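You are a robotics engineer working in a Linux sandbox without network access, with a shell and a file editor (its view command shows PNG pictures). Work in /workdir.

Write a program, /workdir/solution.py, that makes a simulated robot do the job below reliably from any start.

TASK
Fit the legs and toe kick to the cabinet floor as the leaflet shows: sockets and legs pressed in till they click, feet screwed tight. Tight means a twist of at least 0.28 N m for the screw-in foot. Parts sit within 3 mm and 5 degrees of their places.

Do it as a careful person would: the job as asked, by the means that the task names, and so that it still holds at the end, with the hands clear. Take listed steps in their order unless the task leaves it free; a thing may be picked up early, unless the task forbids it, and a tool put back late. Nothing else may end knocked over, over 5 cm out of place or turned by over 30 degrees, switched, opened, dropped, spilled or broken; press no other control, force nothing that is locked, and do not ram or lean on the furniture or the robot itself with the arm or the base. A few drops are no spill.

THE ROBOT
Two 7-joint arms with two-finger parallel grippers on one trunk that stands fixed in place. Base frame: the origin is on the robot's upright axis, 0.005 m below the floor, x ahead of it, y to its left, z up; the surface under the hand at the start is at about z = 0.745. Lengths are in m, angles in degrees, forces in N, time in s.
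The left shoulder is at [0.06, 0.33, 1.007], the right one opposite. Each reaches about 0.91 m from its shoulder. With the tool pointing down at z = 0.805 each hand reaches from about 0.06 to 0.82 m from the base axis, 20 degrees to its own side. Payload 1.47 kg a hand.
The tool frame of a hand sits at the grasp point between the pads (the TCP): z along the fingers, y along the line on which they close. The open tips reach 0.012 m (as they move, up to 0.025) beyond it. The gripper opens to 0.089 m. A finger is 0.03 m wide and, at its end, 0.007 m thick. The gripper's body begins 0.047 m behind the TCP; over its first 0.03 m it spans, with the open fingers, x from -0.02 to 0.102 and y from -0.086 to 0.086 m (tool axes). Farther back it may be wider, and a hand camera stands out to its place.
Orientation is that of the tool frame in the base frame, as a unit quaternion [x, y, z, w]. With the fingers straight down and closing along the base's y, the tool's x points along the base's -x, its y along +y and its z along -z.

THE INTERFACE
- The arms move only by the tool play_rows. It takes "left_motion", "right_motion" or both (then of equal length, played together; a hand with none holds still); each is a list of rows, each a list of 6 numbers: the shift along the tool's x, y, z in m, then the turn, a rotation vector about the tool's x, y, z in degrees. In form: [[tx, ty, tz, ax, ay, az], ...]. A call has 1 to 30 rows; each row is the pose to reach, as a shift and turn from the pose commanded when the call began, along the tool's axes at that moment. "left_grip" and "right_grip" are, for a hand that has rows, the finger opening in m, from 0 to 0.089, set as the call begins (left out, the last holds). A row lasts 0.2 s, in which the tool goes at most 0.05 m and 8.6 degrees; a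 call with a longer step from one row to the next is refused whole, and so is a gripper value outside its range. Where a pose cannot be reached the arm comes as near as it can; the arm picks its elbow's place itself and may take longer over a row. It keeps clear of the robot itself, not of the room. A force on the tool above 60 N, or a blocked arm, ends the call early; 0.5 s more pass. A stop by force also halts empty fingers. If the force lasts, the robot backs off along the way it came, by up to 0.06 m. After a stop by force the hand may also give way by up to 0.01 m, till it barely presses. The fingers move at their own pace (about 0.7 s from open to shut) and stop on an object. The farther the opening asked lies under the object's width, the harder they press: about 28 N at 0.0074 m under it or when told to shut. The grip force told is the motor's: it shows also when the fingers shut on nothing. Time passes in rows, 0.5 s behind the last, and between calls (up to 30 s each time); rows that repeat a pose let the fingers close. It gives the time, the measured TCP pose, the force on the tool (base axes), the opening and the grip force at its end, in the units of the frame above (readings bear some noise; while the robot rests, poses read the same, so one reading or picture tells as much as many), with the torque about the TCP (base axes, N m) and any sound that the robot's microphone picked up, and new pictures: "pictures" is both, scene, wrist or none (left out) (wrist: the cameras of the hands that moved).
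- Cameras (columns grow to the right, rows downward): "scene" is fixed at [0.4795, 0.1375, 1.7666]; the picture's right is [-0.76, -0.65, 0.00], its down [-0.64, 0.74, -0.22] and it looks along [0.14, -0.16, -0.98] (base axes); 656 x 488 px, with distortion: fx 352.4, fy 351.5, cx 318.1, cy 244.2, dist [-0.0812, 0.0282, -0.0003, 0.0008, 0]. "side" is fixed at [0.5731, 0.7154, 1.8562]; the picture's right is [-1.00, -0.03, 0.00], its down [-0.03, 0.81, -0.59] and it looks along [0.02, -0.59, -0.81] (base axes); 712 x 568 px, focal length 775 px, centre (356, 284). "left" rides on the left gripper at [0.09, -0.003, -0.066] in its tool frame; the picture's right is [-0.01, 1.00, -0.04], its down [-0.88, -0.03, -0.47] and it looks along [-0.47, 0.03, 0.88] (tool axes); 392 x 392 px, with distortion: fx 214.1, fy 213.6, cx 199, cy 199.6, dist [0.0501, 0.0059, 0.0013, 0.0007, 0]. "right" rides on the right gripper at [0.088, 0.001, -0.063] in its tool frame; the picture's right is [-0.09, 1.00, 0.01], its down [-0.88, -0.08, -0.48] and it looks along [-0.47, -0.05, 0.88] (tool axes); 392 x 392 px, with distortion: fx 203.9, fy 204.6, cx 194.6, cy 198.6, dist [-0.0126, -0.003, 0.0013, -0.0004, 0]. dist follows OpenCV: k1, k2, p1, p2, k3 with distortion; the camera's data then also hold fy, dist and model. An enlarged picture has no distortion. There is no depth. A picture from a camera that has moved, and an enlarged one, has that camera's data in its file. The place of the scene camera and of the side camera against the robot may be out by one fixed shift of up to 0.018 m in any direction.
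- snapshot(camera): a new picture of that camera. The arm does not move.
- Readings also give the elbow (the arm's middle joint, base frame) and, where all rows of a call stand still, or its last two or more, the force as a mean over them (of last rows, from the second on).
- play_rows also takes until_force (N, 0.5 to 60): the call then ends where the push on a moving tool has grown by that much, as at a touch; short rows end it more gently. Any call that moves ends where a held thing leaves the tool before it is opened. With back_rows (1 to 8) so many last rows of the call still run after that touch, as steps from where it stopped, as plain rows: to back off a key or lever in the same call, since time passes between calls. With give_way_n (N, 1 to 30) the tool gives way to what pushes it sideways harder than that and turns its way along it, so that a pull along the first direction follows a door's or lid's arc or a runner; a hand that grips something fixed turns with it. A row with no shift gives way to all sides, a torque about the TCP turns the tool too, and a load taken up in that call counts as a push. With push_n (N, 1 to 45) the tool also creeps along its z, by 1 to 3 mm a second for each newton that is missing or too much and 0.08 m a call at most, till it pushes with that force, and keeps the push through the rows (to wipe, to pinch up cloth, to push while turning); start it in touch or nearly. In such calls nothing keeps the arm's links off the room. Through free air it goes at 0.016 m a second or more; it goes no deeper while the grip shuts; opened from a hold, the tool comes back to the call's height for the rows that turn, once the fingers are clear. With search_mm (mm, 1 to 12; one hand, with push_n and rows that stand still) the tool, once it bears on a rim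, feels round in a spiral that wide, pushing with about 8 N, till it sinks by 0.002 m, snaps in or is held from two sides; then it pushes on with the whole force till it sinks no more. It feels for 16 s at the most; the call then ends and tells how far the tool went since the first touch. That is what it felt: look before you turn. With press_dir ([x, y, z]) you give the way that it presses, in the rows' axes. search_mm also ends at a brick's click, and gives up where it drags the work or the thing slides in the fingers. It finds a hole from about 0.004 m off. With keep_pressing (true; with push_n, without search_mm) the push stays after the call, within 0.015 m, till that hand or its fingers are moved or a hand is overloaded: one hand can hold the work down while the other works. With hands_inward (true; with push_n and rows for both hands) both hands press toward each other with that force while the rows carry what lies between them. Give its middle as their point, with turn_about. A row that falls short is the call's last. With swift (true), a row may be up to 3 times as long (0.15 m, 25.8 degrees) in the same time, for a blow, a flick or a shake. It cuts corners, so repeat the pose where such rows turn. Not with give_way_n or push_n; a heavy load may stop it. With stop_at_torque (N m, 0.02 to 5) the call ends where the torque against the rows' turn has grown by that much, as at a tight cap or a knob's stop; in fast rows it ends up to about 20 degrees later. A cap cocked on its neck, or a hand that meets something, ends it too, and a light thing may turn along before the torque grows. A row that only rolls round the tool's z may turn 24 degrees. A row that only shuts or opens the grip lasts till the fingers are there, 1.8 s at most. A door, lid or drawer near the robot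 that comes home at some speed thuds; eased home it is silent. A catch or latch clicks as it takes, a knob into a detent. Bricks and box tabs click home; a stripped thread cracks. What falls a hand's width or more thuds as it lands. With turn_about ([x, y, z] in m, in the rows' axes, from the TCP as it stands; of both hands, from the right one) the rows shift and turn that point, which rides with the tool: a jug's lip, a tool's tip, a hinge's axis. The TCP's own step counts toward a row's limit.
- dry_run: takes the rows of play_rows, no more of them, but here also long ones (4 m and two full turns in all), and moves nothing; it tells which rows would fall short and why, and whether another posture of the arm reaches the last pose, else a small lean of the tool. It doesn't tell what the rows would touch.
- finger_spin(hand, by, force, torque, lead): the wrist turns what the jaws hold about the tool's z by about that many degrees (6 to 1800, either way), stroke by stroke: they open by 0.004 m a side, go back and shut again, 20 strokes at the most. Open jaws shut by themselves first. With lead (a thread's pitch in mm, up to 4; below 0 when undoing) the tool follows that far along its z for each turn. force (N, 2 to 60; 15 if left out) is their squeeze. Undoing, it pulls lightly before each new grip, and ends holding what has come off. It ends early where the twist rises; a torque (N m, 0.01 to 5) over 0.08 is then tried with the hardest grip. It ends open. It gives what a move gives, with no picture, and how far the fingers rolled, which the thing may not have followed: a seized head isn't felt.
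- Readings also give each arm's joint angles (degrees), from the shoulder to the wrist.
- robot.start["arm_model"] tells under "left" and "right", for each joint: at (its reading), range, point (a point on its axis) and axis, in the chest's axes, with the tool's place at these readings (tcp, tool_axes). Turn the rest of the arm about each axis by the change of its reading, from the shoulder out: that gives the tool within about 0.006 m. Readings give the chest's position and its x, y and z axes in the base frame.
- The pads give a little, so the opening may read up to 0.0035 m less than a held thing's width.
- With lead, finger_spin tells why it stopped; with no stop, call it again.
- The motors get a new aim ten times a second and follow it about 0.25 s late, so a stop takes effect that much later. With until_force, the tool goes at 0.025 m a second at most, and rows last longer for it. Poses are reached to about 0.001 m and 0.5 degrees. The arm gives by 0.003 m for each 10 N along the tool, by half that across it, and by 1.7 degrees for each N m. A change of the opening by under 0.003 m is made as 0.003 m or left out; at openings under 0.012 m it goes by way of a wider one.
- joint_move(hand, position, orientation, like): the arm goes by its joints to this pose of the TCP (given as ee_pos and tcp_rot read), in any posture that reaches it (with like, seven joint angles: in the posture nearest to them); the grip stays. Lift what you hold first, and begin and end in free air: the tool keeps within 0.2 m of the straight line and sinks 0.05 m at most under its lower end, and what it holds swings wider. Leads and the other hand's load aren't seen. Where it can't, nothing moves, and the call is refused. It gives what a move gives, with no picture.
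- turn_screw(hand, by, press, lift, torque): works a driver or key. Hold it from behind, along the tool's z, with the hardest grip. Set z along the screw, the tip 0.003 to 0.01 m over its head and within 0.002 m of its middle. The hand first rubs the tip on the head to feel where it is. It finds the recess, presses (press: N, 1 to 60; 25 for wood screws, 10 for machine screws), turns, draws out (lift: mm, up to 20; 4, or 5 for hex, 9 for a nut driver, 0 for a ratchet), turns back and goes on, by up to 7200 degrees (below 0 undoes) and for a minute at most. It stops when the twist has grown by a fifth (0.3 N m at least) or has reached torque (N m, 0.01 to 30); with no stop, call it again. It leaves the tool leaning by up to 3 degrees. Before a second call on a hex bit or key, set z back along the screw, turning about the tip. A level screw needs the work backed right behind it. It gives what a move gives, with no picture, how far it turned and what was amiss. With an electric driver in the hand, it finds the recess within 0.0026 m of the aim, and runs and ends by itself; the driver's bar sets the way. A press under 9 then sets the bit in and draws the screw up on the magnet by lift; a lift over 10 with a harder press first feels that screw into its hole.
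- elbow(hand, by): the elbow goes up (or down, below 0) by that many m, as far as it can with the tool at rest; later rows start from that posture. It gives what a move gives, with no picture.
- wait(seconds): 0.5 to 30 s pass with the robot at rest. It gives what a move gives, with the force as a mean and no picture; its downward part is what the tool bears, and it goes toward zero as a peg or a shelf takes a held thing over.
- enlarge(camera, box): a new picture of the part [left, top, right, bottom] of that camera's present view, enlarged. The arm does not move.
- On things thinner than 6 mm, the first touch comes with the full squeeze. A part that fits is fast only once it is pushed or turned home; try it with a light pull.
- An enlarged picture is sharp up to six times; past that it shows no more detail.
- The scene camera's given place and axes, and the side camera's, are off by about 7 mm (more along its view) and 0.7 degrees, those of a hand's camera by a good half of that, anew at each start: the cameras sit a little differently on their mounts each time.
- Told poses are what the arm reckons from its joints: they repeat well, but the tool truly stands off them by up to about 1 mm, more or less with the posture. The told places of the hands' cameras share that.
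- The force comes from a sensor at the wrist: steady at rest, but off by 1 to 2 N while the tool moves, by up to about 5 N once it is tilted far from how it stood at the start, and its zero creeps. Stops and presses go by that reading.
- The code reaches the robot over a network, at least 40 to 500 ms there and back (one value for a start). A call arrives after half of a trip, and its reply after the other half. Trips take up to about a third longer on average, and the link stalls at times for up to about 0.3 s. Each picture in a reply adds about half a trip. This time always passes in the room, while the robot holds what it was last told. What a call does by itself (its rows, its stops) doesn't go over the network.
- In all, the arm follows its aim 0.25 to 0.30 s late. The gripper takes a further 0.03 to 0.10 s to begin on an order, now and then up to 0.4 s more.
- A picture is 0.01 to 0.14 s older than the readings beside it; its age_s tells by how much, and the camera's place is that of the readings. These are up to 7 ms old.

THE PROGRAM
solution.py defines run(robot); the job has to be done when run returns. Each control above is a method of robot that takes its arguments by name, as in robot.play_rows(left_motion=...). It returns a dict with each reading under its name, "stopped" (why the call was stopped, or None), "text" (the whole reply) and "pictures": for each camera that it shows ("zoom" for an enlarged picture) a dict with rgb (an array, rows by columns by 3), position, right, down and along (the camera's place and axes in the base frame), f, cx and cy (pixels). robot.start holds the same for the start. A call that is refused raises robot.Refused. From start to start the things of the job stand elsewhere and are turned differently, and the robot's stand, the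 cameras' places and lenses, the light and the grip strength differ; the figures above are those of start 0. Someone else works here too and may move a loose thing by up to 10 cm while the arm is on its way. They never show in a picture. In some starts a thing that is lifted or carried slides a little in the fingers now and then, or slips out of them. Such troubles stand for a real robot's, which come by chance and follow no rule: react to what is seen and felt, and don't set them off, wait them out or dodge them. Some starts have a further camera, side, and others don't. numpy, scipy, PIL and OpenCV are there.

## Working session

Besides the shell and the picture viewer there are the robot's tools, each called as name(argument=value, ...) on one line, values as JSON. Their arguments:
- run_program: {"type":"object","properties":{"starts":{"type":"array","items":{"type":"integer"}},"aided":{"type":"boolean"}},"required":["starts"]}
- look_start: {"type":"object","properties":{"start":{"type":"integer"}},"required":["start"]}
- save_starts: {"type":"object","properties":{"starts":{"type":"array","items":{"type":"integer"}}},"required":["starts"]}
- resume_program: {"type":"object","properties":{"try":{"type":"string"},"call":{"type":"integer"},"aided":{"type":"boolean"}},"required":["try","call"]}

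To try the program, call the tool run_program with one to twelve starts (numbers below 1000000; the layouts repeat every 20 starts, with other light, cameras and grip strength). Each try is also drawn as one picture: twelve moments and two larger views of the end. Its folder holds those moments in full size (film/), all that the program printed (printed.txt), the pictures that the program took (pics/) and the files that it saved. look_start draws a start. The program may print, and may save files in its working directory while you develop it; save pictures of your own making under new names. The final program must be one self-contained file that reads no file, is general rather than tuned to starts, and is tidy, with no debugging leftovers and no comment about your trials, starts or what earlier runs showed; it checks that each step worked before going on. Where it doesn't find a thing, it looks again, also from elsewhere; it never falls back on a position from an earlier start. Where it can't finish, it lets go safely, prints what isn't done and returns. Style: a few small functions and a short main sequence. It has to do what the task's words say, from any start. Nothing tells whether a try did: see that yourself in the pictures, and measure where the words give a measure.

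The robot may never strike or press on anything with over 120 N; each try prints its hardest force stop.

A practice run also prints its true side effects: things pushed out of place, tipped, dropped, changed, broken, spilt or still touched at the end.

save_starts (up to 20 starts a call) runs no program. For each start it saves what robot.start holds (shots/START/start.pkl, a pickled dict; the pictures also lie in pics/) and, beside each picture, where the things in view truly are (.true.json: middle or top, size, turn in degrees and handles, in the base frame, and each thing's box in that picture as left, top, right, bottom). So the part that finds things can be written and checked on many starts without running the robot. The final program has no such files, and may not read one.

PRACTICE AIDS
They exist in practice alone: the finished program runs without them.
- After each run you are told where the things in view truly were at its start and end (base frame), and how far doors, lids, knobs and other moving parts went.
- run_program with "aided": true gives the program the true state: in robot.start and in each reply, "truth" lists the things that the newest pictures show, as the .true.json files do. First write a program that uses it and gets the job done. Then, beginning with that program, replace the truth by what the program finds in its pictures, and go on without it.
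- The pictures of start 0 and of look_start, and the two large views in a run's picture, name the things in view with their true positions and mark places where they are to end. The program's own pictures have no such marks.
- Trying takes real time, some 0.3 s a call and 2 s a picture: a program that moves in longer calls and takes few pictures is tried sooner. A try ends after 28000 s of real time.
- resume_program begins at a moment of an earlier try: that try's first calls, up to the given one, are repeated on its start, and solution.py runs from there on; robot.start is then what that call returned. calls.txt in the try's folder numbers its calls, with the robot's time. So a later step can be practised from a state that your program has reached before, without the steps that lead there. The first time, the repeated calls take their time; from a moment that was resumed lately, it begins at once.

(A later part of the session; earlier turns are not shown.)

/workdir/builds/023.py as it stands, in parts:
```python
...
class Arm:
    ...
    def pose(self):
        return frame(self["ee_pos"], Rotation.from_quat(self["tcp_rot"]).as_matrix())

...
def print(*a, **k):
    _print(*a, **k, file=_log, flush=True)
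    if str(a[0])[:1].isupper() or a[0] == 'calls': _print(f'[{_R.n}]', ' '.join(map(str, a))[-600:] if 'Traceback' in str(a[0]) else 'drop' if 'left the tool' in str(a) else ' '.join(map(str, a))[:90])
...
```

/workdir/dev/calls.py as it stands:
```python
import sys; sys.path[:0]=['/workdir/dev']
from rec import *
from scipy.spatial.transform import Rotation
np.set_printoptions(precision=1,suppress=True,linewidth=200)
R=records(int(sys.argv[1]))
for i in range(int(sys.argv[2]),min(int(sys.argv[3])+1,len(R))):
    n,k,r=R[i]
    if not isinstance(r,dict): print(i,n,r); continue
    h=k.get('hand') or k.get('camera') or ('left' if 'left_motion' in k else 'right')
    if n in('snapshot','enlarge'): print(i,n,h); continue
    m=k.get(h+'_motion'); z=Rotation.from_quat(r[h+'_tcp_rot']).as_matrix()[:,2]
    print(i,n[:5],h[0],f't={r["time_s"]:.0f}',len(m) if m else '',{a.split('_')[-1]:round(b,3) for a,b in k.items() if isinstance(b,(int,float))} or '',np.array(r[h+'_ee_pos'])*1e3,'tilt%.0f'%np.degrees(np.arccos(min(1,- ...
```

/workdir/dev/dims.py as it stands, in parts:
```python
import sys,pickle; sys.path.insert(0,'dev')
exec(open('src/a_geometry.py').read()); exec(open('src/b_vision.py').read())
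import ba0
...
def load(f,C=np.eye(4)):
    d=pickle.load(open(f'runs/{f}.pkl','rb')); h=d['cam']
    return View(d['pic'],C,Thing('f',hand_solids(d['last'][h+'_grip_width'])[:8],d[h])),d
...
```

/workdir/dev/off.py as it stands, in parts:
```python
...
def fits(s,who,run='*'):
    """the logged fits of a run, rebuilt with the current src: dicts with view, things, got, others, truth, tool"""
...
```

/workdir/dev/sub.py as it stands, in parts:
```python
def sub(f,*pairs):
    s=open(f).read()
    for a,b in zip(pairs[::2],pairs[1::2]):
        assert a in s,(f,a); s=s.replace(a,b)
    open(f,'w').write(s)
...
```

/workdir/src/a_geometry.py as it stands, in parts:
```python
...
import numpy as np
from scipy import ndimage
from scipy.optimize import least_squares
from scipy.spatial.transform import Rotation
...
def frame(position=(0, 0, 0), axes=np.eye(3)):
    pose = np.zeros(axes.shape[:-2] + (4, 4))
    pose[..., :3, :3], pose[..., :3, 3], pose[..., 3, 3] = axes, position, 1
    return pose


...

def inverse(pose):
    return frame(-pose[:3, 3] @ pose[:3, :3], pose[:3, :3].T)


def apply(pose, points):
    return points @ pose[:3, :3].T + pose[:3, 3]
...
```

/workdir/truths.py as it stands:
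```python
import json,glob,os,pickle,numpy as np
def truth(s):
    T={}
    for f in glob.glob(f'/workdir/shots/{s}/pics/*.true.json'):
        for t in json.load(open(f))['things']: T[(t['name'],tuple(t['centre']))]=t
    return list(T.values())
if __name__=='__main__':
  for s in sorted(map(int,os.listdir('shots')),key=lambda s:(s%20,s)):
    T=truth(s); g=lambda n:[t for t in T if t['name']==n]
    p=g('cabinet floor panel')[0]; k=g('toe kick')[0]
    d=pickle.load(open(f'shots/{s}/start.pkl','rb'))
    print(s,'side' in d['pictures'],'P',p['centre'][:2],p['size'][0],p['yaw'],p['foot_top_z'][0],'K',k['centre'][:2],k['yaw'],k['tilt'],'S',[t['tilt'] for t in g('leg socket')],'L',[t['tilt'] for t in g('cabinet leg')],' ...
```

```bash
cd /workdir; cat src/d_arm.py src/e_find.py; cat dev/hook.py dev/show.py dev/rec.py dev/chaos.py
```

```text
# ---------------------------------------------------------------- one arm

JOINT_STIFFNESS = np.array([1500, 1500, 1000, 1000, 1000, 800, 800])  # N m per radian


class Arm:
    def __init__(self, robot, side):
        self.robot, self.side, self.reading = robot, side, robot.start
        model = {name: np.array(value) for name, value in robot.start["arm_model"][side].items()}
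        chest = frame(robot.start["chest position"], np.transpose(robot.start["chest axes"]))
        self.zero, self.tool = model["at"], chest @ frame(model["tcp"], model["tool_axes"].T)
        self.pivots, self.axes = apply(chest, model["point"]), model["axis"] @ chest[:3, :3].T
        self.limits = model["range"].T + [[8], [-8]]
        self.limits[:, 3] = 38, 155  # the elbow is neither stretched nor folded
        self.shoulder, self.outward = self.pivots[0], np.sign(self.pivots[0, 1])
        self.camera = View(robot.start["pictures"][side])
        self.mount = inverse(self.pose) @ self.camera.pose
        self.correction, self.load, self.clicked, self.parked = np.eye(4), None, False, False

    def __getitem__(self, name):
        return np.array(self.reading[f"{self.side}_{name}"], float)

    @property
    def pose(self):
        return frame(self["ee_pos"], Rotation.from_quat(self["tcp_rot"]).as_matrix())

    @property
    def opening(self):
        return float(self["grip_width"])

    @property
    def holds(self):
        return self.load is not None and self.opening > 0.008

    @property
    def held(self):
        """The load in the base frame."""
        return self.load.at(self.pose @ self.load.pose)

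    @held.setter
    def held(self, part):
        self.load = part.at(inverse(self.pose) @ part.pose)

    def forward(self, joints):
        """Tool poses, wrist positions and Jacobians for rows of joint angles."""
        poses, pivots, axes = np.tile(np.eye(4), (len(joints), 1, 1)), [], []
        for pivot, axis, change in zip(self.pivots, self.axes, np.radians(joints - self.zero).T):
            pivots.append(poses[:, :3, :3] @ pivot + poses[:, :3, 3])
            axes.append(poses[:, :3, :3] @ axis)
            turns = Rotation.from_rotvec(np.outer(change, axis)).as_matrix()
            poses = poses @ frame(pivot - turns @ pivot, turns)
        poses = poses @ self.tool
        rates = np.concatenate([np.cross(axes, poses[:, :3, 3] - pivots), axes], axis=2)
        return poses, pivots[5], rates.transpose(1, 2, 0)

    def solve(self, poses, like=None):
        """Joint angles, elbow up, that come nearest to the poses, and which of the poses they reach."""
        poses, weights = np.array(poses), np.array([1, 1, 1, 0.3, 0.3, 0.3])
        joints = np.zeros((len(poses), 7)) + ([0, 0, 0, 90, 0, 70, 0] if like is None else like)
        if like is None:
            joints[:, 0] = self.bearing(poses[:, :3, 3] - 0.25 * poses[:, :3, 2]) * self.axes[0, 2]
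            tools, _, rates = self.forward(joints)
            turns = Rotation.from_matrix(poses[:, :3, :3] @ tools[:, :3, :3].transpose(0, 2, 1)).as_quat()
            joints[:, 6] = 2 * np.degrees(np.arctan2((turns[:, :3] * rates[:, 3:, 6]).sum(axis=1), turns[:, 3]))
        for _ in range(30):
            tools, _, rates = self.forward(joints)
            turns = Rotation.from_matrix(poses[:, :3, :3] @ tools[:, :3, :3].transpose(0, 2, 1)).as_rotvec()
            misses = np.c_[poses[:, :3, 3] - tools[:, :3, 3], turns] * weights
            rates = rates * weights[:, None]
            pull = np.einsum("nij,ni->nj", rates, misses)
            held = ((joints <= self.limits[0]) & (pull < 0)) | ((joints >= self.limits[1]) & (pull > 0))
            held[:, 2], held[:, 6] = True, False
            damping = np.eye(7) * np.where(held, 1e3, 3e-4)[:, None]
            steps = np.degrees(np.linalg.solve(rates.transpose(0, 2, 1) @ rates + damping, pull[..., None])[..., 0])
            joints = joints + steps * 25 / np.maximum(np.abs(steps).max(axis=1, keepdims=True), 25)
            joints[:, :6], joints[:, 6] = np.clip(joints, *self.limits)[:, :6], (joints[:, 6] + 180) % 360 - 180
        return joints, (length(misses) < 5e-4) & (np.abs(joints[:, 6]) < self.limits[1, 6])

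    def bearing(self, points):
        offsets = points - self.shoulder
        return np.degrees(np.arctan2(offsets[..., 1], offsets[..., 0]))

    def aim(self, target, distance, roll=0, lean=28):
        """The tool pose whose camera looks at the target; without roll, the camera is on the far side."""
        tool = turn(z=self.bearing(target) + roll) @ turn(x=180) @ turn(y=lean)
        return shift(*(target - apply(tool @ self.mount, distance * UP))) @ tool

    def call(self, control, **arguments):
        self.reading = getattr(self.robot, control)(**arguments)
        self.clicked |= any(sound in str(self.reading.get("heard")) for sound in ("snap", "click"))
        if self.reading["stopped"] and not arguments.keys() & {"until_force", "stop_at_torque", "push_n"}:
            raise Setback(self.reading["stopped"])
        return self.reading["stopped"]

    def play(self, rows, grip=None, **options):
        options[f"{self.side}_motion"] = np.array(rows, float).tolist()
        if grip is not None:
            options[f"{self.side}_grip"] = float(grip)
        return self.call("play_rows", **options)

    def grip(self, opening):
        self.play([np.zeros(6)], opening)

    def glide(self, pose, step=0.03, **options):
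        """Go straight to the pose."""
        for _ in range(2):
            row = as_row(inverse(self.pose) @ pose)
            count = min(int(max(length(row[:3]) / step, length(row[3:]) / 8)) + 1, 29)
            stopped = self.play(np.outer(np.r_[1:count + 1, count] / count, row), **options)
            if stopped or length((pose - self.pose)[:3, 3]) < 0.005:
                return
        raise Setback("a pose is out of reach")

    def lower(self, pose, force, step=0.002):
        """Go down to the pose, or until something bears that force. Returns the height left."""
        self.glide(pose, step, until_force=force)
        return self.pose[2, 3] - pose[2, 3]

    def touching_side(self):
        """After a touch from above: 1 or -1, the side along the tool's y on which the hand bears."""
        before = self["moment"]
        self.glide(shift(z=-0.003) @ self.pose)
        print("   side", np.cross(UP, self["moment"] - before) @ self.pose[:3, 1], self["ft_force"])
        return np.sign(np.cross(UP, self["moment"] - before) @ self.pose[:3, 1])

    def rise(self, height):
        self.play(np.outer(np.linspace(0, height, int(height / 0.016) + 2)[1:], np.r_[self.pose[2, :3], 0, 0, 0]))

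    def swing(self, joints, halvings=3):
        """Go to these joint angles through free air; in shorter stages if that is refused."""
        pose = self.forward(joints[None])[0][0]
        try:
            self.call("joint_move", hand=self.side, position=pose[:3, 3].tolist(), like=joints.tolist(),
                      orientation=Rotation.from_matrix(pose[:3, :3]).as_quat().tolist())
        except self.robot.Refused:
            if not halvings:
                raise
            for stage in (self["joint angles"] + joints) / 2, joints:
                self.swing(stage, halvings - 1)

    def look(self, detail=None):
        """The hand camera's view: whole, or enlarged round a point."""
        fingers = Thing("fingers", hand(self.pose, self.opening).solids[:10], self.pose)
        if detail is None:
            return View(self.robot.snapshot(camera=self.side)["pictures"][self.side], self.correction, fingers)
        pixel = np.clip(self.camera.project(detail, self.pose @ self.mount), 55, self.camera.size - 55).astype(int)
        reply = self.robot.enlarge(camera=self.side, box=np.r_[pixel - 55, pixel + 55].tolist())
        return View(reply["pictures"]["zoom"], self.correction, fingers)

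    @property
    def roll(self):
        """The last joint's angle, counted about the tool's z."""
        return self["joint angles"][6] * np.sign(self.axes[6] @ self.tool[:3, 2])

    def regrip(self, opening, roll):
        self.grip(opening)
        count = int(abs(roll) / 23) + 1
        self.play(np.outer(np.arange(1, count + 1) / count, [0, 0, 0, 0, 0, roll]))
        self.grip(0)

    def press(self, force):
        """Push straight down. The aim leads the way the arm gives, so that the work is not shoved aside."""
        axes = self.pose[:3, :3]
        rates = axes.T @ self.forward(self["joint angles"][None])[2][0, :3]
        give = rates / JOINT_STIFFNESS @ rates.T + np.diag([1.5e-4, 1.5e-4, 3e-4])
        self.play(np.outer(np.arange(3, force + 27, 3), np.r_[give @ -axes[2], 0, 0, 0]), until_force=force)


# ---------------------------------------------------------------- finding things

def dark_dots(view):
    darkness = 0.7 - np.exp(-cv2.morphologyEx(view.light, cv2.MORPH_BLACKHAT, np.ones((17, 17))))
    cores = cv2.dilate(np.uint8(darkness > 0.25), np.ones((3, 3))) & (darkness > 0)
    count, labels, boxes, _ = cv2.connectedComponentsWithStats(cores)
    dots = [label for label in range(1, count) if 6 < boxes[label, 4] < 200 and boxes[label, 2:4].max() < 17]
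    return np.reshape(ndimage.center_of_mass(darkness, labels, dots), (-1, 2))[:, ::-1]


def find_panel(view, level):
    """The bare panel's rough pose and scale from the pattern of its holes, or None."""
    spots, pattern = view.on_level(dark_dots(view), level) @ [1, 1j, 0], HOLES @ [1, 1j, 0]
    matches = [(0.3, None)]
    for first, last in permutations(spots, 2):
        stretch = (last - first) / (pattern[-1] - pattern[0])
        middle, scale = first - stretch * pattern[0], abs(stretch)
        if 0.8 < scale < 1.25 and (np.abs(middle + stretch * pattern[:, None] - spots).min(axis=1) < 0.004).sum() >= 6:
            pose = shift(middle.real, middle.imag, level) @ turn(z=np.angle(stretch, deg=True))
            matches.append((fit([view], [model("panel", scale, pose)], np.zeros(6), reaches=[0.008])[1], (pose, scale)))
    return max(matches, key=itemgetter(0))[1]


def calibrate(sessions, pose, scale):
    """From each hand's views of the holes: the panel's pose and scale, and the corrections of the cameras' places."""
    shots = [(number, view, dark_dots(view), view.shows(apply(pose, HOLES * scale), view.fingers))
             for number, views in enumerate(sessions) for view in views]

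    def unpack(values):
        own = values[2:].reshape(len(sessions), 9)
        panels = [pose @ shift(x, y, values[0]) @ turn(z=heading) for x, y, heading in own[:, :3]]
        return panels, scale + values[1], [from_row(row) for row in own[:, 3:]]

    def misses(values):
        (panels, size, corrections), found = unpack(values), []
        for number, view, dots, shown in shots:
            holes = view.project(apply(panels[number], HOLES[shown] * size), view.pose @ corrections[number])
            found += [dots[length(dots - hole).argmin()] - hole for hole in holes if len(dots)]
        return np.ravel(found)

    values = np.zeros(2 + 9 * len(sessions))
    for tolerance in (6, 2, 0.4):
        values = least_squares(misses, values, loss="cauchy", f_scale=tolerance, x_scale="jac").x
    if np.mean(length(misses(values).reshape(-1, 2)) < 1) < 0.6:
        raise Setback("the views of the panel's holes disagree")
    panels, size, corrections = unpack(values)
    return panels[0], size, corrections


CELL = 0.003
GRID = np.moveaxis(np.mgrid[0.1:1.05:CELL, -0.75:0.75:CELL], 0, -1)


def from_above(views, layer, z, hiding=(), unseen=0):
    """What the views show on average at each cell of the grid, taken at this height."""
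    points = np.dstack([GRID, np.full(GRID.shape[:2], z)])
    seen, total = np.zeros((2, *GRID.shape[:2]))
    for view in views:
        shown = length(points - view.eye) < 1.7 * (view.eye[2] - z)
        shown[shown] = view.shows(points[shown], view.blinds(hiding))
        seen += shown
        total += shown * view.read(getattr(view, layer), view.project(points))
    return np.where(seen, total / np.maximum(seen, 1), unseen)


def blobs(chart, least):
    """Where the chart has a blob of about a part's size, the clearest first."""
    contrast = ndimage.gaussian_filter(chart, 0.014 / CELL) - ndimage.gaussian_filter(chart, 0.035 / CELL)
    peaks = (contrast == ndimage.maximum_filter(contrast, 9)) & (contrast > least)
    return GRID[peaks][np.argsort(-contrast[peaks])]


def best_views(views, point, count=4):
    shown = [view for view in views if view.shows(point[None], view.fingers)[0]]
    return sorted(shown, key=lambda view: length((view.eye - point)[:2]))[:count]


def resting(thing, spot, level):
    """The thing moved so that it is centred on the spot and its lowest point is at the level."""
    return thing.at(shift(*(spot - thing.middle[:2]), level - thing.bottom) @ thing.pose)


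def find_white(views, thing, headings, within=np.inf):
    """Find the panel or the toe kick by its white top face: anywhere at its height, turned by one of the headings."""
    board, matches = thing.solids[0], []
    chart = np.float32(from_above(views, "white", thing.middle[2] + board.half[2]))
    offsets = np.moveaxis(np.mgrid[-80:81, -80:81], 0, -1) * CELL
    for heading in headings:
        turned = thing.at(turn(z=heading) @ thing.pose)
        beyond = (np.abs(offsets @ turned.pose[:2, :2]) - board.half[:2]).max(axis=2)
        face, border = beyond < 0, np.abs(beyond - 0.01) < 0.01
        match = cv2.filter2D(chart, -1, face / face.sum() - border / border.sum())
        match *= length(GRID - thing.middle[:2]) < within
        matches.append((resting(turned, GRID.reshape(-1, 2)[match.argmax()], thing.bottom), match.max()))
    return max(matches, key=itemgetter(1))[0]


def find_toe_kick(views, scale, level):
    """The toe kick as it stands on its board, and how well it fits."""
    guess = find_white(views, model("toe kick", scale, shift(z=level)), range(0, 180, 2))
    guesses = guess, resting(guess.at(turn(z=180) @ guess.pose), guess.middle[:2], level)
    return max((fit(best_views(views, guess.middle), [guess], [0.005, 0.005, 0.001, 0, 0, 2],
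                    reaches=(0.008, 0.005, 0.003)) for guess in guesses), key=itemgetter(1))


def nest_level(part):
    """The height below which the part may be hidden in a hole."""
    upright = part.tilt < 8 or part.kind == "leg" and part.tilt > 172
    return (part.bottom + {"socket": 0.008, "toe kick": -0.002}.get(part.kind, 0.016)) * upright


def greyness(views, part, others):
    """How much of the part looks grey, where nothing hides it."""
    core = part.middle + 0.7 * (part.points - part.middle)
    shown = np.array([view.shows(core, view.blinds(others)) for view in views], bool)
    grey = np.array([view.read(view.neutral, view.project(core)[None])[0] for view in views])
    return grey[shown].sum() / (shown.sum() + 0.1 * len(core))


def identify(views, spot, scale, level, others):
    """The small part that fits best at this spot, and how well it fits."""
    views, matches = best_views(views, np.r_[spot, level + 0.03]), []
    for kind, tilt, headings, doubt in RESTS:
        guesses = [resting(model(kind, scale, turn(z=heading) @ turn(*tilt)), spot, level + 0.003)
                   for heading in headings]
        adjust = partial(fit, views, others=others, above=nest_level(guesses[0]) - 0.003)
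        rough = [adjust([guess], [0.01, 0.01, 0.003, 0, 0, 15], reaches=(0.013, 0.008, 0.005)) for guess in guesses]
        guess = max(rough, key=itemgetter(1))[0]
        for slide, rocking in [(0, 0), (0, 2)] + [(-0.011, 0), (0.011, 0)] * (kind == "leg"):
            part, share = adjust([guess.at(guess.pose @ shift(z=slide))], [0.01, 0.01, 0.003, rocking, rocking, 15],
                                 reaches=(0.006, 0.004, 0.002))
            sunk = part.bottom < level - 0.006
            matches.append((part, share * greyness(views, part, others) - doubt - 0.025 * rocking - sunk))
    return max(matches, key=itemgetter(1))


def shows_bore(view, leg):
    """Whether the end of the leg that faces the view is open. A closed end has an even patch of that size."""
    end, tube = np.sign((view.eye - leg.middle) @ leg.pose[:3, 2]), leg.solids[0]
    upper = [(x, y, end) for x, y in product(np.linspace(-1, 1, 21), repeat=2) if np.hypot(x, y) < 0.91 and x > 0.15]
    slips = np.array(list(product([0], range(-2, 3), range(-5, 6))))[:, None] * 0.001
    pixels = view.project(apply(squared_up(leg).pose, tube.middle + upper * tube.half + slips))
    print("   bore", view.read(cv2.GaussianBlur(view.light, (0, 0), 1.5), pixels).std(axis=1).min().round(3))
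    return view.read(cv2.GaussianBlur(view.light, (0, 0), 1.5), pixels).std(axis=1).min() > 0.09


def sheets(views, panel):
    """The cells with something wide that is neither wood nor the panel: the leaflet, and the floor."""
    neutral = ndimage.gaussian_filter(from_above(views, "neutral", panel.pose[2, 3], unseen=1), 2) > 0.4
    cells = np.c_[GRID.reshape(-1, 2), np.full(neutral.size, panel.pose[2, 3])]
    neutral &= panel.distance(cells).reshape(neutral.shape) > 0.01
    return cv2.morphologyEx(np.uint8(neutral), cv2.MORPH_OPEN, disc(0.05)) > 0


def disc(radius):
    return cv2.getStructuringElement(cv2.MORPH_ELLIPSE, (2 * round(radius / CELL) + 1,) * 2)


def cell_of(points):
    cells = np.clip(np.rint((points[..., :2] - GRID[0, 0]) / CELL).astype(int), 0, np.array(GRID.shape[:2]) - 1)
    return cells[..., 0], cells[..., 1]


# ======== dev hook
import pickle as _pk, time as _time, traceback as _tb
np.set_printoptions(precision=4, suppress=True, linewidth=170)
class _Rec:
    def __init__(s, robot):
        s._r = robot; s.Refused = robot.Refused; s.start = robot.start; s._f = open('rec.pkl', 'wb'); s.n = 0; s.t = 0; s.truth = robot.start.get('truth'); s._put('start', {}, robot.start)
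    def _put(s, name, k, r):
        if isinstance(r, dict):
            s.t = r.get('time_s', s.t); s.truth = r.get('truth') or s.truth
            r = {**r, 'pictures': {c: {**p, 'rgb': cv2.imencode('.png', p['rgb'])[1]} for c, p in (r.get('pictures') or {}).items()}}
        _pk.dump((name, k, r), s._f); s._f.flush()
    def __getattr__(s, name):
        def f(**k):
            s.n += 1
            try: r = getattr(s._r, name)(**k)
            except s.Refused as e:
                s._put(name, k, str(e)); print('REFUSED', s.n, name, e); raise
            s._put(name, k, r)
            if 'out of reach' in r['text']: print('OUT OF REACH', s.n)
            if r.get('heard'): print('   heard', s.n, r['heard'])
            return r
        return f
def _wrap(cls, name, after):
    f = getattr(cls, name)
    def g(*a, **k):
        r = f(*a, **k); after(r, *a); return r
    setattr(cls, name, g)
_wrap(Fitter, 'survey', lambda r, s: print(f'[{_R.n}] survey s={s.bench.scale:.4f}', s.bench.panel.middle, *sorted(f'{p.kind[0]}{p.tilt:.0f}({p.middle[0]*1e3:.0f},{p.middle[1]*1e3:.0f},{(p.bottom-s.bench.table)*1e3:.0f})' for p in s.bench.loose)))
_wrap(Bench, 'next_move', lambda r, *a: print(f'[{_R.n} t={_R.t:.0f}]', r[0].arm.side, r[0].part.kind, r[0].part.middle[:2], '->', r[2], 'tilts', *[round(angle(o.tool[:3, 2], -UP)) for o in r[:2]]))
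_fit = fit; _fits = open('fits.pkl', 'wb'); _F = []
_wrap(Fitter, '__init__', lambda r, s, *a: _F.append(s))
def fit(views, things, slack, axes=np.eye(3), *a, **k):
    import sys
    r = _fit(views, things, slack, axes, *a, **k); who = sys._getframe(1).f_code.co_name
    if who[0] == '<': who = sys._getframe(2).f_code.co_name
    if who in ('pick', 'track_load', 'track_panel', 'find_open_end'):
        d = np.r_[(r[0].middle - things[0].middle) @ axes * 1e3, as_row(r[0].pose @ inverse(things[0].pose))[3:] @ axes]
        print(f'   {_R.n} {who} {r[1]:.2f}', *[f'{x:.1f}' for x in d])
        P = lambda t: (t.kind, t.pose); _pk.dump(dict(n=_R.n, who=who, things=[P(t) for t in things], got=P(r[0]), others=[P(t) for t in (a[0] if a else k.get('others', ()))], scale=_F[0].bench.scale, corr={x.side: x.correction for x in _F[0].arms}, fitted=[P(t) for t in [_F[0].bench.panel] + _F[0].bench.fitted]), _fits); _fits.flush()
        if hasattr(type(_R), 'replay'): _R.fits.append((_R.n, who, views, things, r[0], a[0] if a else k.get('others', ())))
    return r
_log = open('log.txt', 'w'); _print = print
def print(*a, **k):
    _print(*a, **k, file=_log, flush=True)
    if str(a[0])[:1].isupper() or a[0] == 'calls': _print(f'[{_R.n}]', ' '.join(map(str, a))[-600:] if 'Traceback' in str(a[0]) else 'drop' if 'left the tool' in str(a) else ' '.join(map(str, a))[:90])
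def attempt(*steps):
    try:
        for step in steps: step()
    except (Setback, _R.Refused) as trouble: print("Setback:", trouble)
    except Exception: print(_tb.format_exc())
_run = run
def run(robot):
    global _R
    _R = robot if hasattr(type(robot), 'replay') else _Rec(robot); t = _time.time()
    try: _run(_R)
    except Exception: print(_tb.format_exc())
    print('calls', _R.n, 'sim', _R.t, 'real', round(_time.time() - t), 'cpu', round(_time.process_time()))
ROUNDS = 7
import sys; sys.path[:0]=['dev']
from off import *
ims=[]
for a in sys.argv[1:]:
    s,ns=a.split(':'); ns=list(map(int,ns.split(','))); F=[x for x in fits(int(s),['pick','track_load','track_panel']) if x['n'] in ns]
    for n in ns:
        X=[x for x in F if x['n']==n]; T=[[t.at(x['got'].pose@inverse(x['things'][0].pose)@t.pose) for t in x['things']] for x in X]
        ims.append(label(draw(X[0]['view'],T,k=1.3),f'{s}:{n}'))
sheet(ims,3)
import pickle,glob,sys,time,cv2,numpy as np
def records(start,run='*'):
    f=open(sorted(glob.glob(f'/workdir/runs/{run}_start{start}/rec.pkl'))[-1],'rb'); out=[]
    while True:
        try: n,k,r=pickle.load(f)
        except EOFError: return out
        if isinstance(r,dict):
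            for p in r['pictures'].values(): p['rgb']=cv2.imdecode(p['rgb'],1)
        out.append((n,k,r))
def start_of(run): return int(glob.glob(f'/workdir/runs/{run:03d}_*')[0].split('start')[1])
def sheet(ims,n=4,out='v/a.png',scale=1):
    ims=[np.dstack([i]*3) if i.ndim==2 else i for i in ims]; h=max(i.shape[0] for i in ims); w=max(i.shape[1] for i in ims)
    ims=[np.pad(np.uint8(i),((0,h-i.shape[0]),(0,w-i.shape[1]),(0,0))) for i in ims]
    while len(ims)%n: ims.append(ims[0]*0)
    cv2.imwrite(out,cv2.resize(np.vstack([np.hstack(ims[i:i+n]) for i in range(0,len(ims),n)]),None,fx=scale,fy=scale,interpolation=cv2.INTER_AREA))
def label(im,t):
    im=np.ascontiguousarray(im); cv2.putText(im,str(t),(4,22),0,0.7,(0,255,255),2); return im
if __name__=='__main__':
    a=[float(x) for x in sys.argv[1:]]+[0,1e9,6,0.6][len(sys.argv)-2:]
    sheet([label(np.uint8(255*(p['rgb'][...,::-1]/255)**0.75),i) for i,(n,k,r) in enumerate(records(int(a[0]))) if i and a[1]<=i<=a[2] and isinstance(r,dict) for p in r['pictures'].values()],int(a[3]),scale=a[4])

# practice only: let go of parts on the way, to rehearse the recovery
ROUNDS = 14
_call = Arm.call; _C = dict(rng=None, left=None, n=0)
def _chaos(self, control, **k):
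    rng = _C['rng'] = _C['rng'] or np.random.default_rng(int(abs(_R.start['right_ee_pos'][0]) * 1e4) + _SEED)
    if self.load is None: _C['left'] = None
    elif _C['left'] is None: _C['left'] = int(rng.integers(2, 5)) if rng.random() < _P.get(self.load.kind, 0) and _C.get(self.load.kind, 0) < _MAX[self.load.kind] else -1
    if _C['left'] and _C['left'] > 0:
        _C['left'] -= 1
        if _C['left'] == 0:
            f = rng.uniform(0.2, 1); m = self.side + '_motion'; _C[self.load.kind] = _C.get(self.load.kind, 0) + 1
            if m in k: _call(self, control, **{**k, m: (np.array(k[m]) * f).tolist()})
            else: self.swing(self['joint angles'] * (1 - f) + np.array(k['like']) * f)
            print('   chaos', self.load.kind, self.held.middle, round((self.held.bottom - _F[0].bench.table) * 1e3))
            self.grip(self.opening + 0.004); self.play(np.zeros((3, 6))); self.grip(0)
            raise Setback('left the tool')
    return _call(self, control, **k)
Arm.call = _chaos
```

```bash
cd /workdir; python3 - <<'E'
import pickle,glob,numpy as np
f=open(glob.glob('runs/023_start48/fits.pkl')[0],'rb')
last=None
while True:
    try: x=pickle.load(f)
    except EOFError: break
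    if x['who']=='track_panel' and x['n']!=last:
        last=x['n']; print(x['n'], '%.1e'%(np.linalg.det(x['got'][1])-1), end='; ')
E
cat dev/off.py dev/sub.py
```

```text
55 -3.3e-16; 81 -7.8e-16; 120 -2.6e-15; 176 -7.8e-15; 201 -2.3e-14; 205 -7.0e-14; 223 -2.1e-13; 253 -6.3e-13; 278 -1.9e-12; 282 -5.6e-12; 287 -1.7e-11; 292 -5.1e-11; 298 -1.5e-10; 302 -4.6e-10; 307 -1.4e-09; 312 -4.1e-09; 317 -1.2e-08; 322 -3.7e-08; 344 -1.1e-07; 348 -3.3e-07; 369 -1.0e-06; 373 -3.0e-06; 412 -9.0e-06; 416 -2.7e-05; 426 -8.1e-05; 472 -2.4e-04; 505 -7.3e-04; 509 -2.2e-03; 518 -6.5e-03; 533 -2.0e-02; 537 -5.7e-02; 546 -1.6e-01; 572 -1.6e-01; 601 -1.6e-01; 630 -1.6e-01; 659 -1.6e-01; 687 -1.6e-01; 716 -1.6e-01; 745 -1.6e-01; 774 -1.6e-01; 803 -1.6e-01; import sys,glob; sys.path[:0]=['dev','.']
from rec import *
from truths import truth
open('/tmp/sol.py','w').write(_s:=''.join(open(f).read() for f in sorted(glob.glob('src/*.py')))); exec(compile(_s,'/tmp/sol.py','exec'))
np.set_printoptions(precision=4,suppress=True,linewidth=170)
ST=[34,21,23,22,26,29,31,33,36,20]
def shots(s,C={}):
    out=[]; last={}
    for i,(n,k,r) in enumerate(records(s)):
        if not isinstance(r,dict): continue
        if n in('snapshot','enlarge'):
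            h=k['camera']; T=frame(last[h+'_ee_pos'],Rotation.from_quat(last[h+'_tcp_rot']).as_matrix())
            v=View(r['pictures'][h if n=='snapshot' else 'zoom'],C.get(h,np.eye(4)),Thing('f',hand(T,last[h+'_grip_width']).solids[:10],T)); v.side=h; v.n=i; v.tool=T; out.append(v)
        else: last.update(r)
    return out
def draw(v,things,others=(),k=2,box=None):
    im=cv2.resize(np.clip(255*(v.rgb[...,::-1]/255)**0.6,0,255).astype(np.uint8),None,fx=k,fy=k)
    for t in things:
        p,o,w=outline(v,t if isinstance(t,list) else [t],v.blinds(others))
        for u in v.project(p): cv2.circle(im,tuple(np.int32((u+.5)*k*8-4)),5,(0,255,0),-1,cv2.LINE_AA,3)
    return im
def crop(v,things,others=(),r=0.07,size=260,at=None):
    first=things[0][0] if isinstance(things[0],list) else things[0]; m=first.middle if at is None else at
    c=v.project(m); R=r*v.focal[0]/((m-v.eye)@v.pose[:3,2]); k=size/2/R
    im=cv2.warpAffine(np.clip(255*(v.rgb[...,::-1]/255)**0.6,0,255).astype(np.uint8),np.array([[k,0,size/2-k*c[0]],[0,k,size/2-k*c[1]]]),(size,size))
    for t in things:
        p,o,w=outline(v,t if isinstance(t,list) else [t],v.blinds(others))
        for u in v.project(p): cv2.circle(im,tuple(np.int32(((u-c)*k+size/2)*8)),5,(0,255,0),-1,cv2.LINE_AA,3)
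    return im
def calibrated(s,n=(9,17)):
    V=shots(s); g=find_panel(V[0],0.76); P,sc,C=calibrate([V[:n[0]],V[n[0]:n[1]]],*g)
    return shots(s,dict(zip([V[0].side,V[n[0]].side],C))),model('panel',sc,P),sc
if __name__=='__main__':
    for s in ST:
        V,p,sc=calibrated(s); t=[t for t in truth(s) if 'panel' in t['name']][0]; print(s,round((p.middle[2]-t['centre'][2])*1e3,1),round(sc*266.6-t['size'][0]*1e3,1),end=' | ')

def fits(s,who,run='*'):
    """the logged fits of a run, rebuilt with the current src: dicts with view, things, got, others, truth, tool"""
    d=sorted(glob.glob(f'/workdir/runs/{run}_start{s}/fits.pkl'))[-1]; f=open(d,'rb'); R=records(s,d.split('/')[-2][:3])
    while True:
        try: x=pickle.load(f)
        except EOFError: return
        if x['who'] not in who or R[x['n']][0]!='snapshot': continue
        n=x['n']; h=R[n][1]['camera']; last=next(r for _,_,r in R[n::-1] if h+'_tcp_rot' in r); T=frame(last[h+'_ee_pos'],Rotation.from_quat(last[h+'_tcp_rot']).as_matrix()); m=lambda p:model(p[0],x['scale'],p[1])
        yield dict(x,s=s,tool=T,truth=R[n][2].get('truth'),view=View(R[n][2]['pictures'][h],x['corr'][h],Thing('f',hand(T,last[h+'_grip_width']).solids[:10],T)),got=m(x['got']),**{k:[m(p) for p in x.get(k,[])] for k in('things','others','fitted')})
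def sub(f,*pairs):
    s=open(f).read()
    for a,b in zip(pairs[::2],pairs[1::2]):
        assert a in s,(f,a); s=s.replace(a,b)
    open(f,'w').write(s)
def cut(f,a,b,new):
    s=open(f).read(); i=s.index(a); j=s.index(b,i) if b else len(s); open(f,'w').write(s[:i]+new+s[j:])
```

```bash
cd /workdir
python3 - <<'E'
import sys; sys.path[:0]=['dev']
from sub import *
sub('src/a_geometry.py','''def inverse(pose):
    return frame(-pose[:3, 3] @ pose[:3, :3], pose[:3, :3].T)


''','','from scipy import ndimage\n','from numpy.linalg import inv as inverse\nfrom scipy import ndimage\n')
E
python3 dev/calls.py 41 368 390 j | cut -c1-260; python3 dev/calls.py 41 420 434 j | cut -c1-260
```

```text
368 play_ l t=738 2  [449.7 -26.8 797.4] tilt0 F [0.1 0.4 0.5] w59.1   [  42   24    1  114   -1   41 -134]
369 play_ l t=739 1 {'grip': 0.0} [450.3 -27.5 798.8] tilt0 F [-0.1  0.4  3. ] w45.9   [  41   24    1  114   -1   41 -134]
370 play_ l t=744 23 {'force': 44} [449.2 -26.4 792.6] tilt2 F [-0.2  1.1  1.8] w46.4 snap and): the force on the tool changed by as muc [  41   24    2  117   -2   37 -134]
371 play_ l t=746 1 {'grip': 0.059} [450.5 -27.1 792.6] tilt2 F [0.1 0.5 0.5] w59.1   [  41   24    2  117   -2   37 -134]
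372 play_ l t=747 3  [450.1 -26.7 832.2] tilt2 F [-0.1  0.4  0.1] w59.1   [  40   20    2  116   -2   43 -134]
373 play_ r t=748 1 {'grip': 0.059} [ 301.1 -559.4 1057.2] tilt0 F [-0.3 -0.7  0.9] w59.1   [-43 -29  -1 129   0  80   2]
374 joint l t=751   [511.7 327.7 963.6] tilt2 F [0.1 0.3 0.5] w59.1   [  8  -4  -7 122  -2  61 -67]
375 joint l t=753   [ 300.4  559.  1056.8] tilt0 F [0.3 0.5 0.2] w59.1   [-43 -29  -1 129   0  80   2]
376 joint r t=756   [ 511.5 -374.3 1049.9] tilt9 F [ 0.1 -1.   0.7] w59.1   [ -7   0   4 102  -6  84  18]
377 joint r t=757   [527.  -19.6 974. ] tilt17 F [ 0.7 -0.9  0.8] w59.1   [ 38  29   0  76 -11  88  35]
378 joint_move it found no way there; nothing moved
379 joint r t=760   [419.9 149.1 916.6] tilt21 F [ 0.  -0.7  0.5] w59.1   [ 58  44   1  62 -14  91  43]
380 joint_move it found no way there; nothing moved
381 joint r t=762   [338.9 215.7 883.5] tilt23 F [-0.2 -0.7  0.4] w59.1   [ 67  51   3  55 -16  92  48]
382 joint_move it found no way there; nothing moved
383 joint r t=763   [294.1 241.5 865.2] tilt24 F [-0.2 -0.9  0.1] w59.1   [ 72  54   3  52 -18  93  50]
384 joint_move it found no way there; nothing moved
385 play_ r t=764 1 {'grip': 0.072} [293.7 242.3 865.7] tilt24 F [ 0.  -0.9  0.9] w72.4   [ 72  54   3  52 -18  93  50]
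386 play_ r t=766 4  [294.4 242.4 924.7] tilt24 F [-0.5 -0.7  0.8] w72.4   [ 73  55   3  41 -18 102  47]
387 play_ r t=768 1 {'grip': 0.089} [293.4 242.5 924.9] tilt24 F [-0.4 -0.8  0.5] w88.8   [ 73  55   3  41 -18 102  47]
388 joint r t=769   [441.4 154.5 976.1] tilt9 F [ 0.1 -0.6  0.7] w88.8   [52 25  2 83 -9 68 24]
389 joint r t=772   [ 515.1  -41.5 1010. ] tilt28 F [-0.6 -0.9  0.8] w88.8   [ 36  -6  -3 127   0  31  -1]
390 snapshot right
420 joint r t=847   [ 523.4 -185.5  936.7] tilt12 F [-0.3 -0.4  0.8] w88.8   [ 17  14   1 103  -1  75   0]
421 enlarge right
422 play_ r t=849 1 {'grip': 0.059} [ 523.1 -184.5  936.8] tilt12 F [-0.3 -0.5  1.1] w58.9   [ 17  14   1 103  -1  75   0]
423 joint r t=851   [466.6  66.  903.7] tilt17 F [-0.6 -0.8  1. ] w58.9   [ 48  35  -1  77  -8  84 -63]
424 joint_move it found no way there; nothing moved
425 joint r t=853   [373.3 181.9 877.1] tilt22 F [-0.3 -0.4  0.6] w58.9   [ 64  47   0  63 -13  88 -96]
426 joint_move it found no way there; nothing moved
427 joint r t=854   [313.  228.  861.5] tilt23 F [-0.3 -0.7  1.1] w58.9   [  70   52    2   55  -16   91 -112]
428 joint_move it found no way there; nothing moved
429 joint r t=856   [280.7 247.5 853.4] tilt24 F [-0.5 -0.5  0.5] w58.9   [  73   55    4   52  -18   92 -120]
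430 joint_move it found no way there; nothing moved
431 play_ r t=857 1 {'grip': 0.072} [280.5 247.7 853.6] tilt24 F [-0.2 -0.6  0.7] w72.1   [  73   55    4   52  -18   92 -120]
432 play_ r t=859 4  [279.8 247.7 902.2] tilt24 F [-0.4 -0.8  0.8] w72.1   [  74   55    4   45  -18   99 -122]
433 play_ r t=860 1 {'grip': 0.089} [280.  247.6 902.1] tilt24 F [-0.3 -0.9  0.7] w88.8   [  74   55    4   45  -18   99 -122]
434 joint r t=862   [451.5 105.7 983.8] tilt9 F [-0.2 -0.7  1.4] w88.8   [ 49  19   2  92  -9  66 -63]
```

```bash
cd /workdir; cat dev/calls.py; grep -v "track_\|bore\|find_open\|   down" runs/023_start41/log.txt | cut -c1-230 | head -70
```

```text
import sys; sys.path[:0]=['/workdir/dev']
from rec import *
from scipy.spatial.transform import Rotation
np.set_printoptions(precision=1,suppress=True,linewidth=200)
R=records(int(sys.argv[1]))
for i in range(int(sys.argv[2]),min(int(sys.argv[3])+1,len(R))):
    n,k,r=R[i]
    if not isinstance(r,dict): print(i,n,r); continue
    h=k.get('hand') or k.get('camera') or ('left' if 'left_motion' in k else 'right')
    if n in('snapshot','enlarge'): print(i,n,h); continue
    m=k.get(h+'_motion'); z=Rotation.from_quat(r[h+'_tcp_rot']).as_matrix()[:,2]
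    print(i,n[:5],h[0],f't={r["time_s"]:.0f}',len(m) if m else '',{a.split('_')[-1]:round(b,3) for a,b in k.items() if isinstance(b,(int,float))} or '',np.array(r[h+'_ee_pos'])*1e3,'tilt%.0f'%np.degrees(np.arccos(min(1,-z[2]))),'F',np.array(r[h+'_ft_force']),'w%.1f'%(r[h+'_grip_width']*1e3),r.get('heard') or '',(r['stopped'] or '')[25:70], *([np.round(r[h+'_joint angles']).astype(int)] if len(sys.argv)>4 else []))
[63] survey s=1.0253 [0.3596 0.0113 0.7558] f0(298,-205,5) f0(299,-297,5) f0(388,-204,5) f0(389,-296,5) l0(459,-203,3) l90(364,-419,-0) l90(517,-362,0) l90(583,-186,-2) s0(328,369,13) s0(420,376,12) s0(459,225,12) s25(249,258,-1) 
[63 t=124] right socket [0.4591 0.2245] -> 2 tilts 0 0
   67 pick 0.89 1.4 -0.8 -0.1 0.0 0.0 0.3
   chaos socket [0.4468 0.1041 0.8241] 54
Setback: left the tool
[113] survey s=1.0253 [0.3598 0.0115 0.7558] f0(298,-205,5) f0(299,-297,5) f0(388,-204,5) f0(389,-296,5) l0(459,-202,3) l90(365,-419,0) l90(518,-362,-0) l90(583,-186,-2) s0(328,369,13) s0(420,376,12) s0(446,104,17) s25(249,258,-0)
[113 t=227] right socket [0.4457 0.1044] -> 2 tilts 0 0
   116 pick 0.92 1.3 -0.7 -0.1 0.0 0.0 -0.1
Setback: stopped in row 1 (right hand): the held thing left the tool; the commanded pose is now the measured one
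[159] survey s=1.0253 [0.3596 0.0116 0.7558] f0(298,-205,5) f0(299,-297,5) f0(388,-204,5) f0(389,-296,5) l0(459,-202,3) l90(364,-419,-0) l90(518,-362,-0) l90(583,-186,-2) s0(328,369,13) s0(421,376,13) s0(451,104,18) s25(249,258,-0
[159 t=327] right socket [0.4508 0.1042] -> 2 tilts 0 0
   164 pick 0.87 1.7 -0.6 -0.1 0.0 0.0 0.3
   gauge -1.1 [ 0.6 -0.1  0.8]
Setback: stopped in row 3 (right hand): the held thing left the tool; the commanded pose is now the measured one
[207] survey s=1.0253 [0.3599 0.0112 0.7558] f0(298,-205,5) f0(299,-297,5) f0(388,-204,5) f0(389,-296,5) l0(460,-202,3) l90(365,-419,0) l90(518,-362,-0) s0(329,368,13) s0(420,376,13) s25(249,258,-2) t0(590,50,21)
   heard 215 snap
[217 t=450] right socket [0.3285 0.3684] -> 3 tilts 15 15
   220 pick 0.87 1.5 0.6 -0.3 0.0 0.0 -0.5
   chaos socket [0.2684 0.082  0.8265] 56
Setback: left the tool
[267] survey s=1.0253 [0.3593 0.011  0.7558] f0(297,-205,5) f0(299,-297,5) f0(387,-204,5) f0(389,-296,5) l0(459,-203,3) l90(364,-419,-0) l90(518,-363,1) l90(583,-186,-2) s0(269,83,17) s0(420,376,12) s25(249,258,-0) t0(589,50,22)
[267 t=555] right socket [0.2688 0.0833] -> 3 tilts 0 0
   270 pick 0.83 0.3 -0.2 0.2 0.0 0.0 0.3
   chaos socket [0.2669 0.0825 0.8285] 58
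Setback: left the tool
[314] survey s=1.0253 [0.3592 0.0112 0.7558] f0(298,-204,5) f0(299,-297,6) f0(388,-203,6) f0(389,-296,5) l0(459,-202,4) l90(365,-419,0) l90(518,-362,0) l90(582,-185,-1) s0(267,83,18) s0(420,375,13) s25(249,258,-0) t0(590,49,23)
[314 t=650] right socket [0.2668 0.0826] -> 3 tilts 0 0
   317 pick 0.80 0.3 -0.1 0.0 0.0 0.0 0.5
   gauge -1.0 [-0.1 -0.8  0.8]
   gap socket 3 [-0.1  0.5  8. ]
   gap socket 3 [0.3 0.7 9.6]
   gap socket 3 [0.2 0.1 1.4]
   heard 344 snap
[346 t=698] left socket [0.4203 0.3755] -> 0 tilts 0 0
   351 pick 0.91 0.7 -0.1 -0.1 0.0 0.0 -0.2
   gauge 0.6 [0.  0.6 0.8]
   gap socket 0 [ 0.8 -0.6  1.4]
   heard 370 snap
[372 t=747] right socket [0.249 0.258] -> 1 tilts 25 0
REFUSED 378 joint_move it found no way there; nothing moved
REFUSED 380 joint_move it found no way there; nothing moved
REFUSED 382 joint_move it found no way there; nothing moved
REFUSED 384 joint_move it found no way there; nothing moved
Setback: it found no way there; nothing moved
[421] survey s=1.0253 [0.3588 0.0112 0.7558] f0(298,-205,5) f0(299,-297,5) f0(388,-204,5) f0(389,-296,5) l0(460,-202,3) l90(365,-419,-0) l90(519,-362,-0) l90(582,-186,-1) s25(249,258,-1) t0(590,50,21)
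[421 t=847] right socket [0.2488 0.2583] -> 1 tilts 25 0
REFUSED 424 joint_move it found no way there; nothing moved
REFUSED 426 joint_move it found no way there; nothing moved
REFUSED 428 joint_move it found no way there; nothing moved
REFUSED 430 joint_move it found no way there; nothing moved
Setback: it found no way there; nothing moved
OUT OF REACH 432
[467] survey s=1.0253 [0.3586 0.0116 0.7558] f0(297,-205,5) f0(299,-297,5) f0(388,-204,5) f0(389,-296,5) l0(459,-203,3) l90(364,-419,0) l90(517,-362,-0) l90(583,-185,-2) s25(249,258,0) t0(589,50,21)
[467 t=940] right socket [0.2487 0.2578] -> 1 tilts 10 15
   472 pick 0.82 1.1 -0.6 -0.2 -0.7 -0.2 -0.3
   gauge 0.1 [-0.4 -1.2  1.4]
   gap socket 1 [-0.1 -0.1  1.3]
   heard 496 snap
[498 t=991] right leg [ 0.3645 -0.4193] -> 1 tilts 60 30
   504 pick 0.90 1.1 1.2 -0.2 0.0 -0.0 -0.0
   gauge -0.4 [ 0.1 -1.3  1.6]
   gap leg 1 [0.3 0.4 1.6]
   heard 528 snap
[529 t=1047] left leg [ 0.5175 -0.3623] -> 0 tilts 52 38
   535 pick 0.66 0.4 0.7 -0.0 0.0 -0.0 0.2
   side -0.04352328283641741 [-0.3 -0.9  3.3]
   side -0.031656289016150745 [-0.3 -1.1  3.1]
   gauge -7.5 [ 0.6 -0.1  0.4]
Setback: the seat is not where it was
[597] survey s=1.0253 [0.3581 0.0107 0.7558] f0(294,-202,5) f0(299,-294,5) f0(384,-197,5) f0(389,-290,5) l0(456,-194,4) l90(516,-361,0) l90(583,-185,-1) t0(590,50,22)
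```

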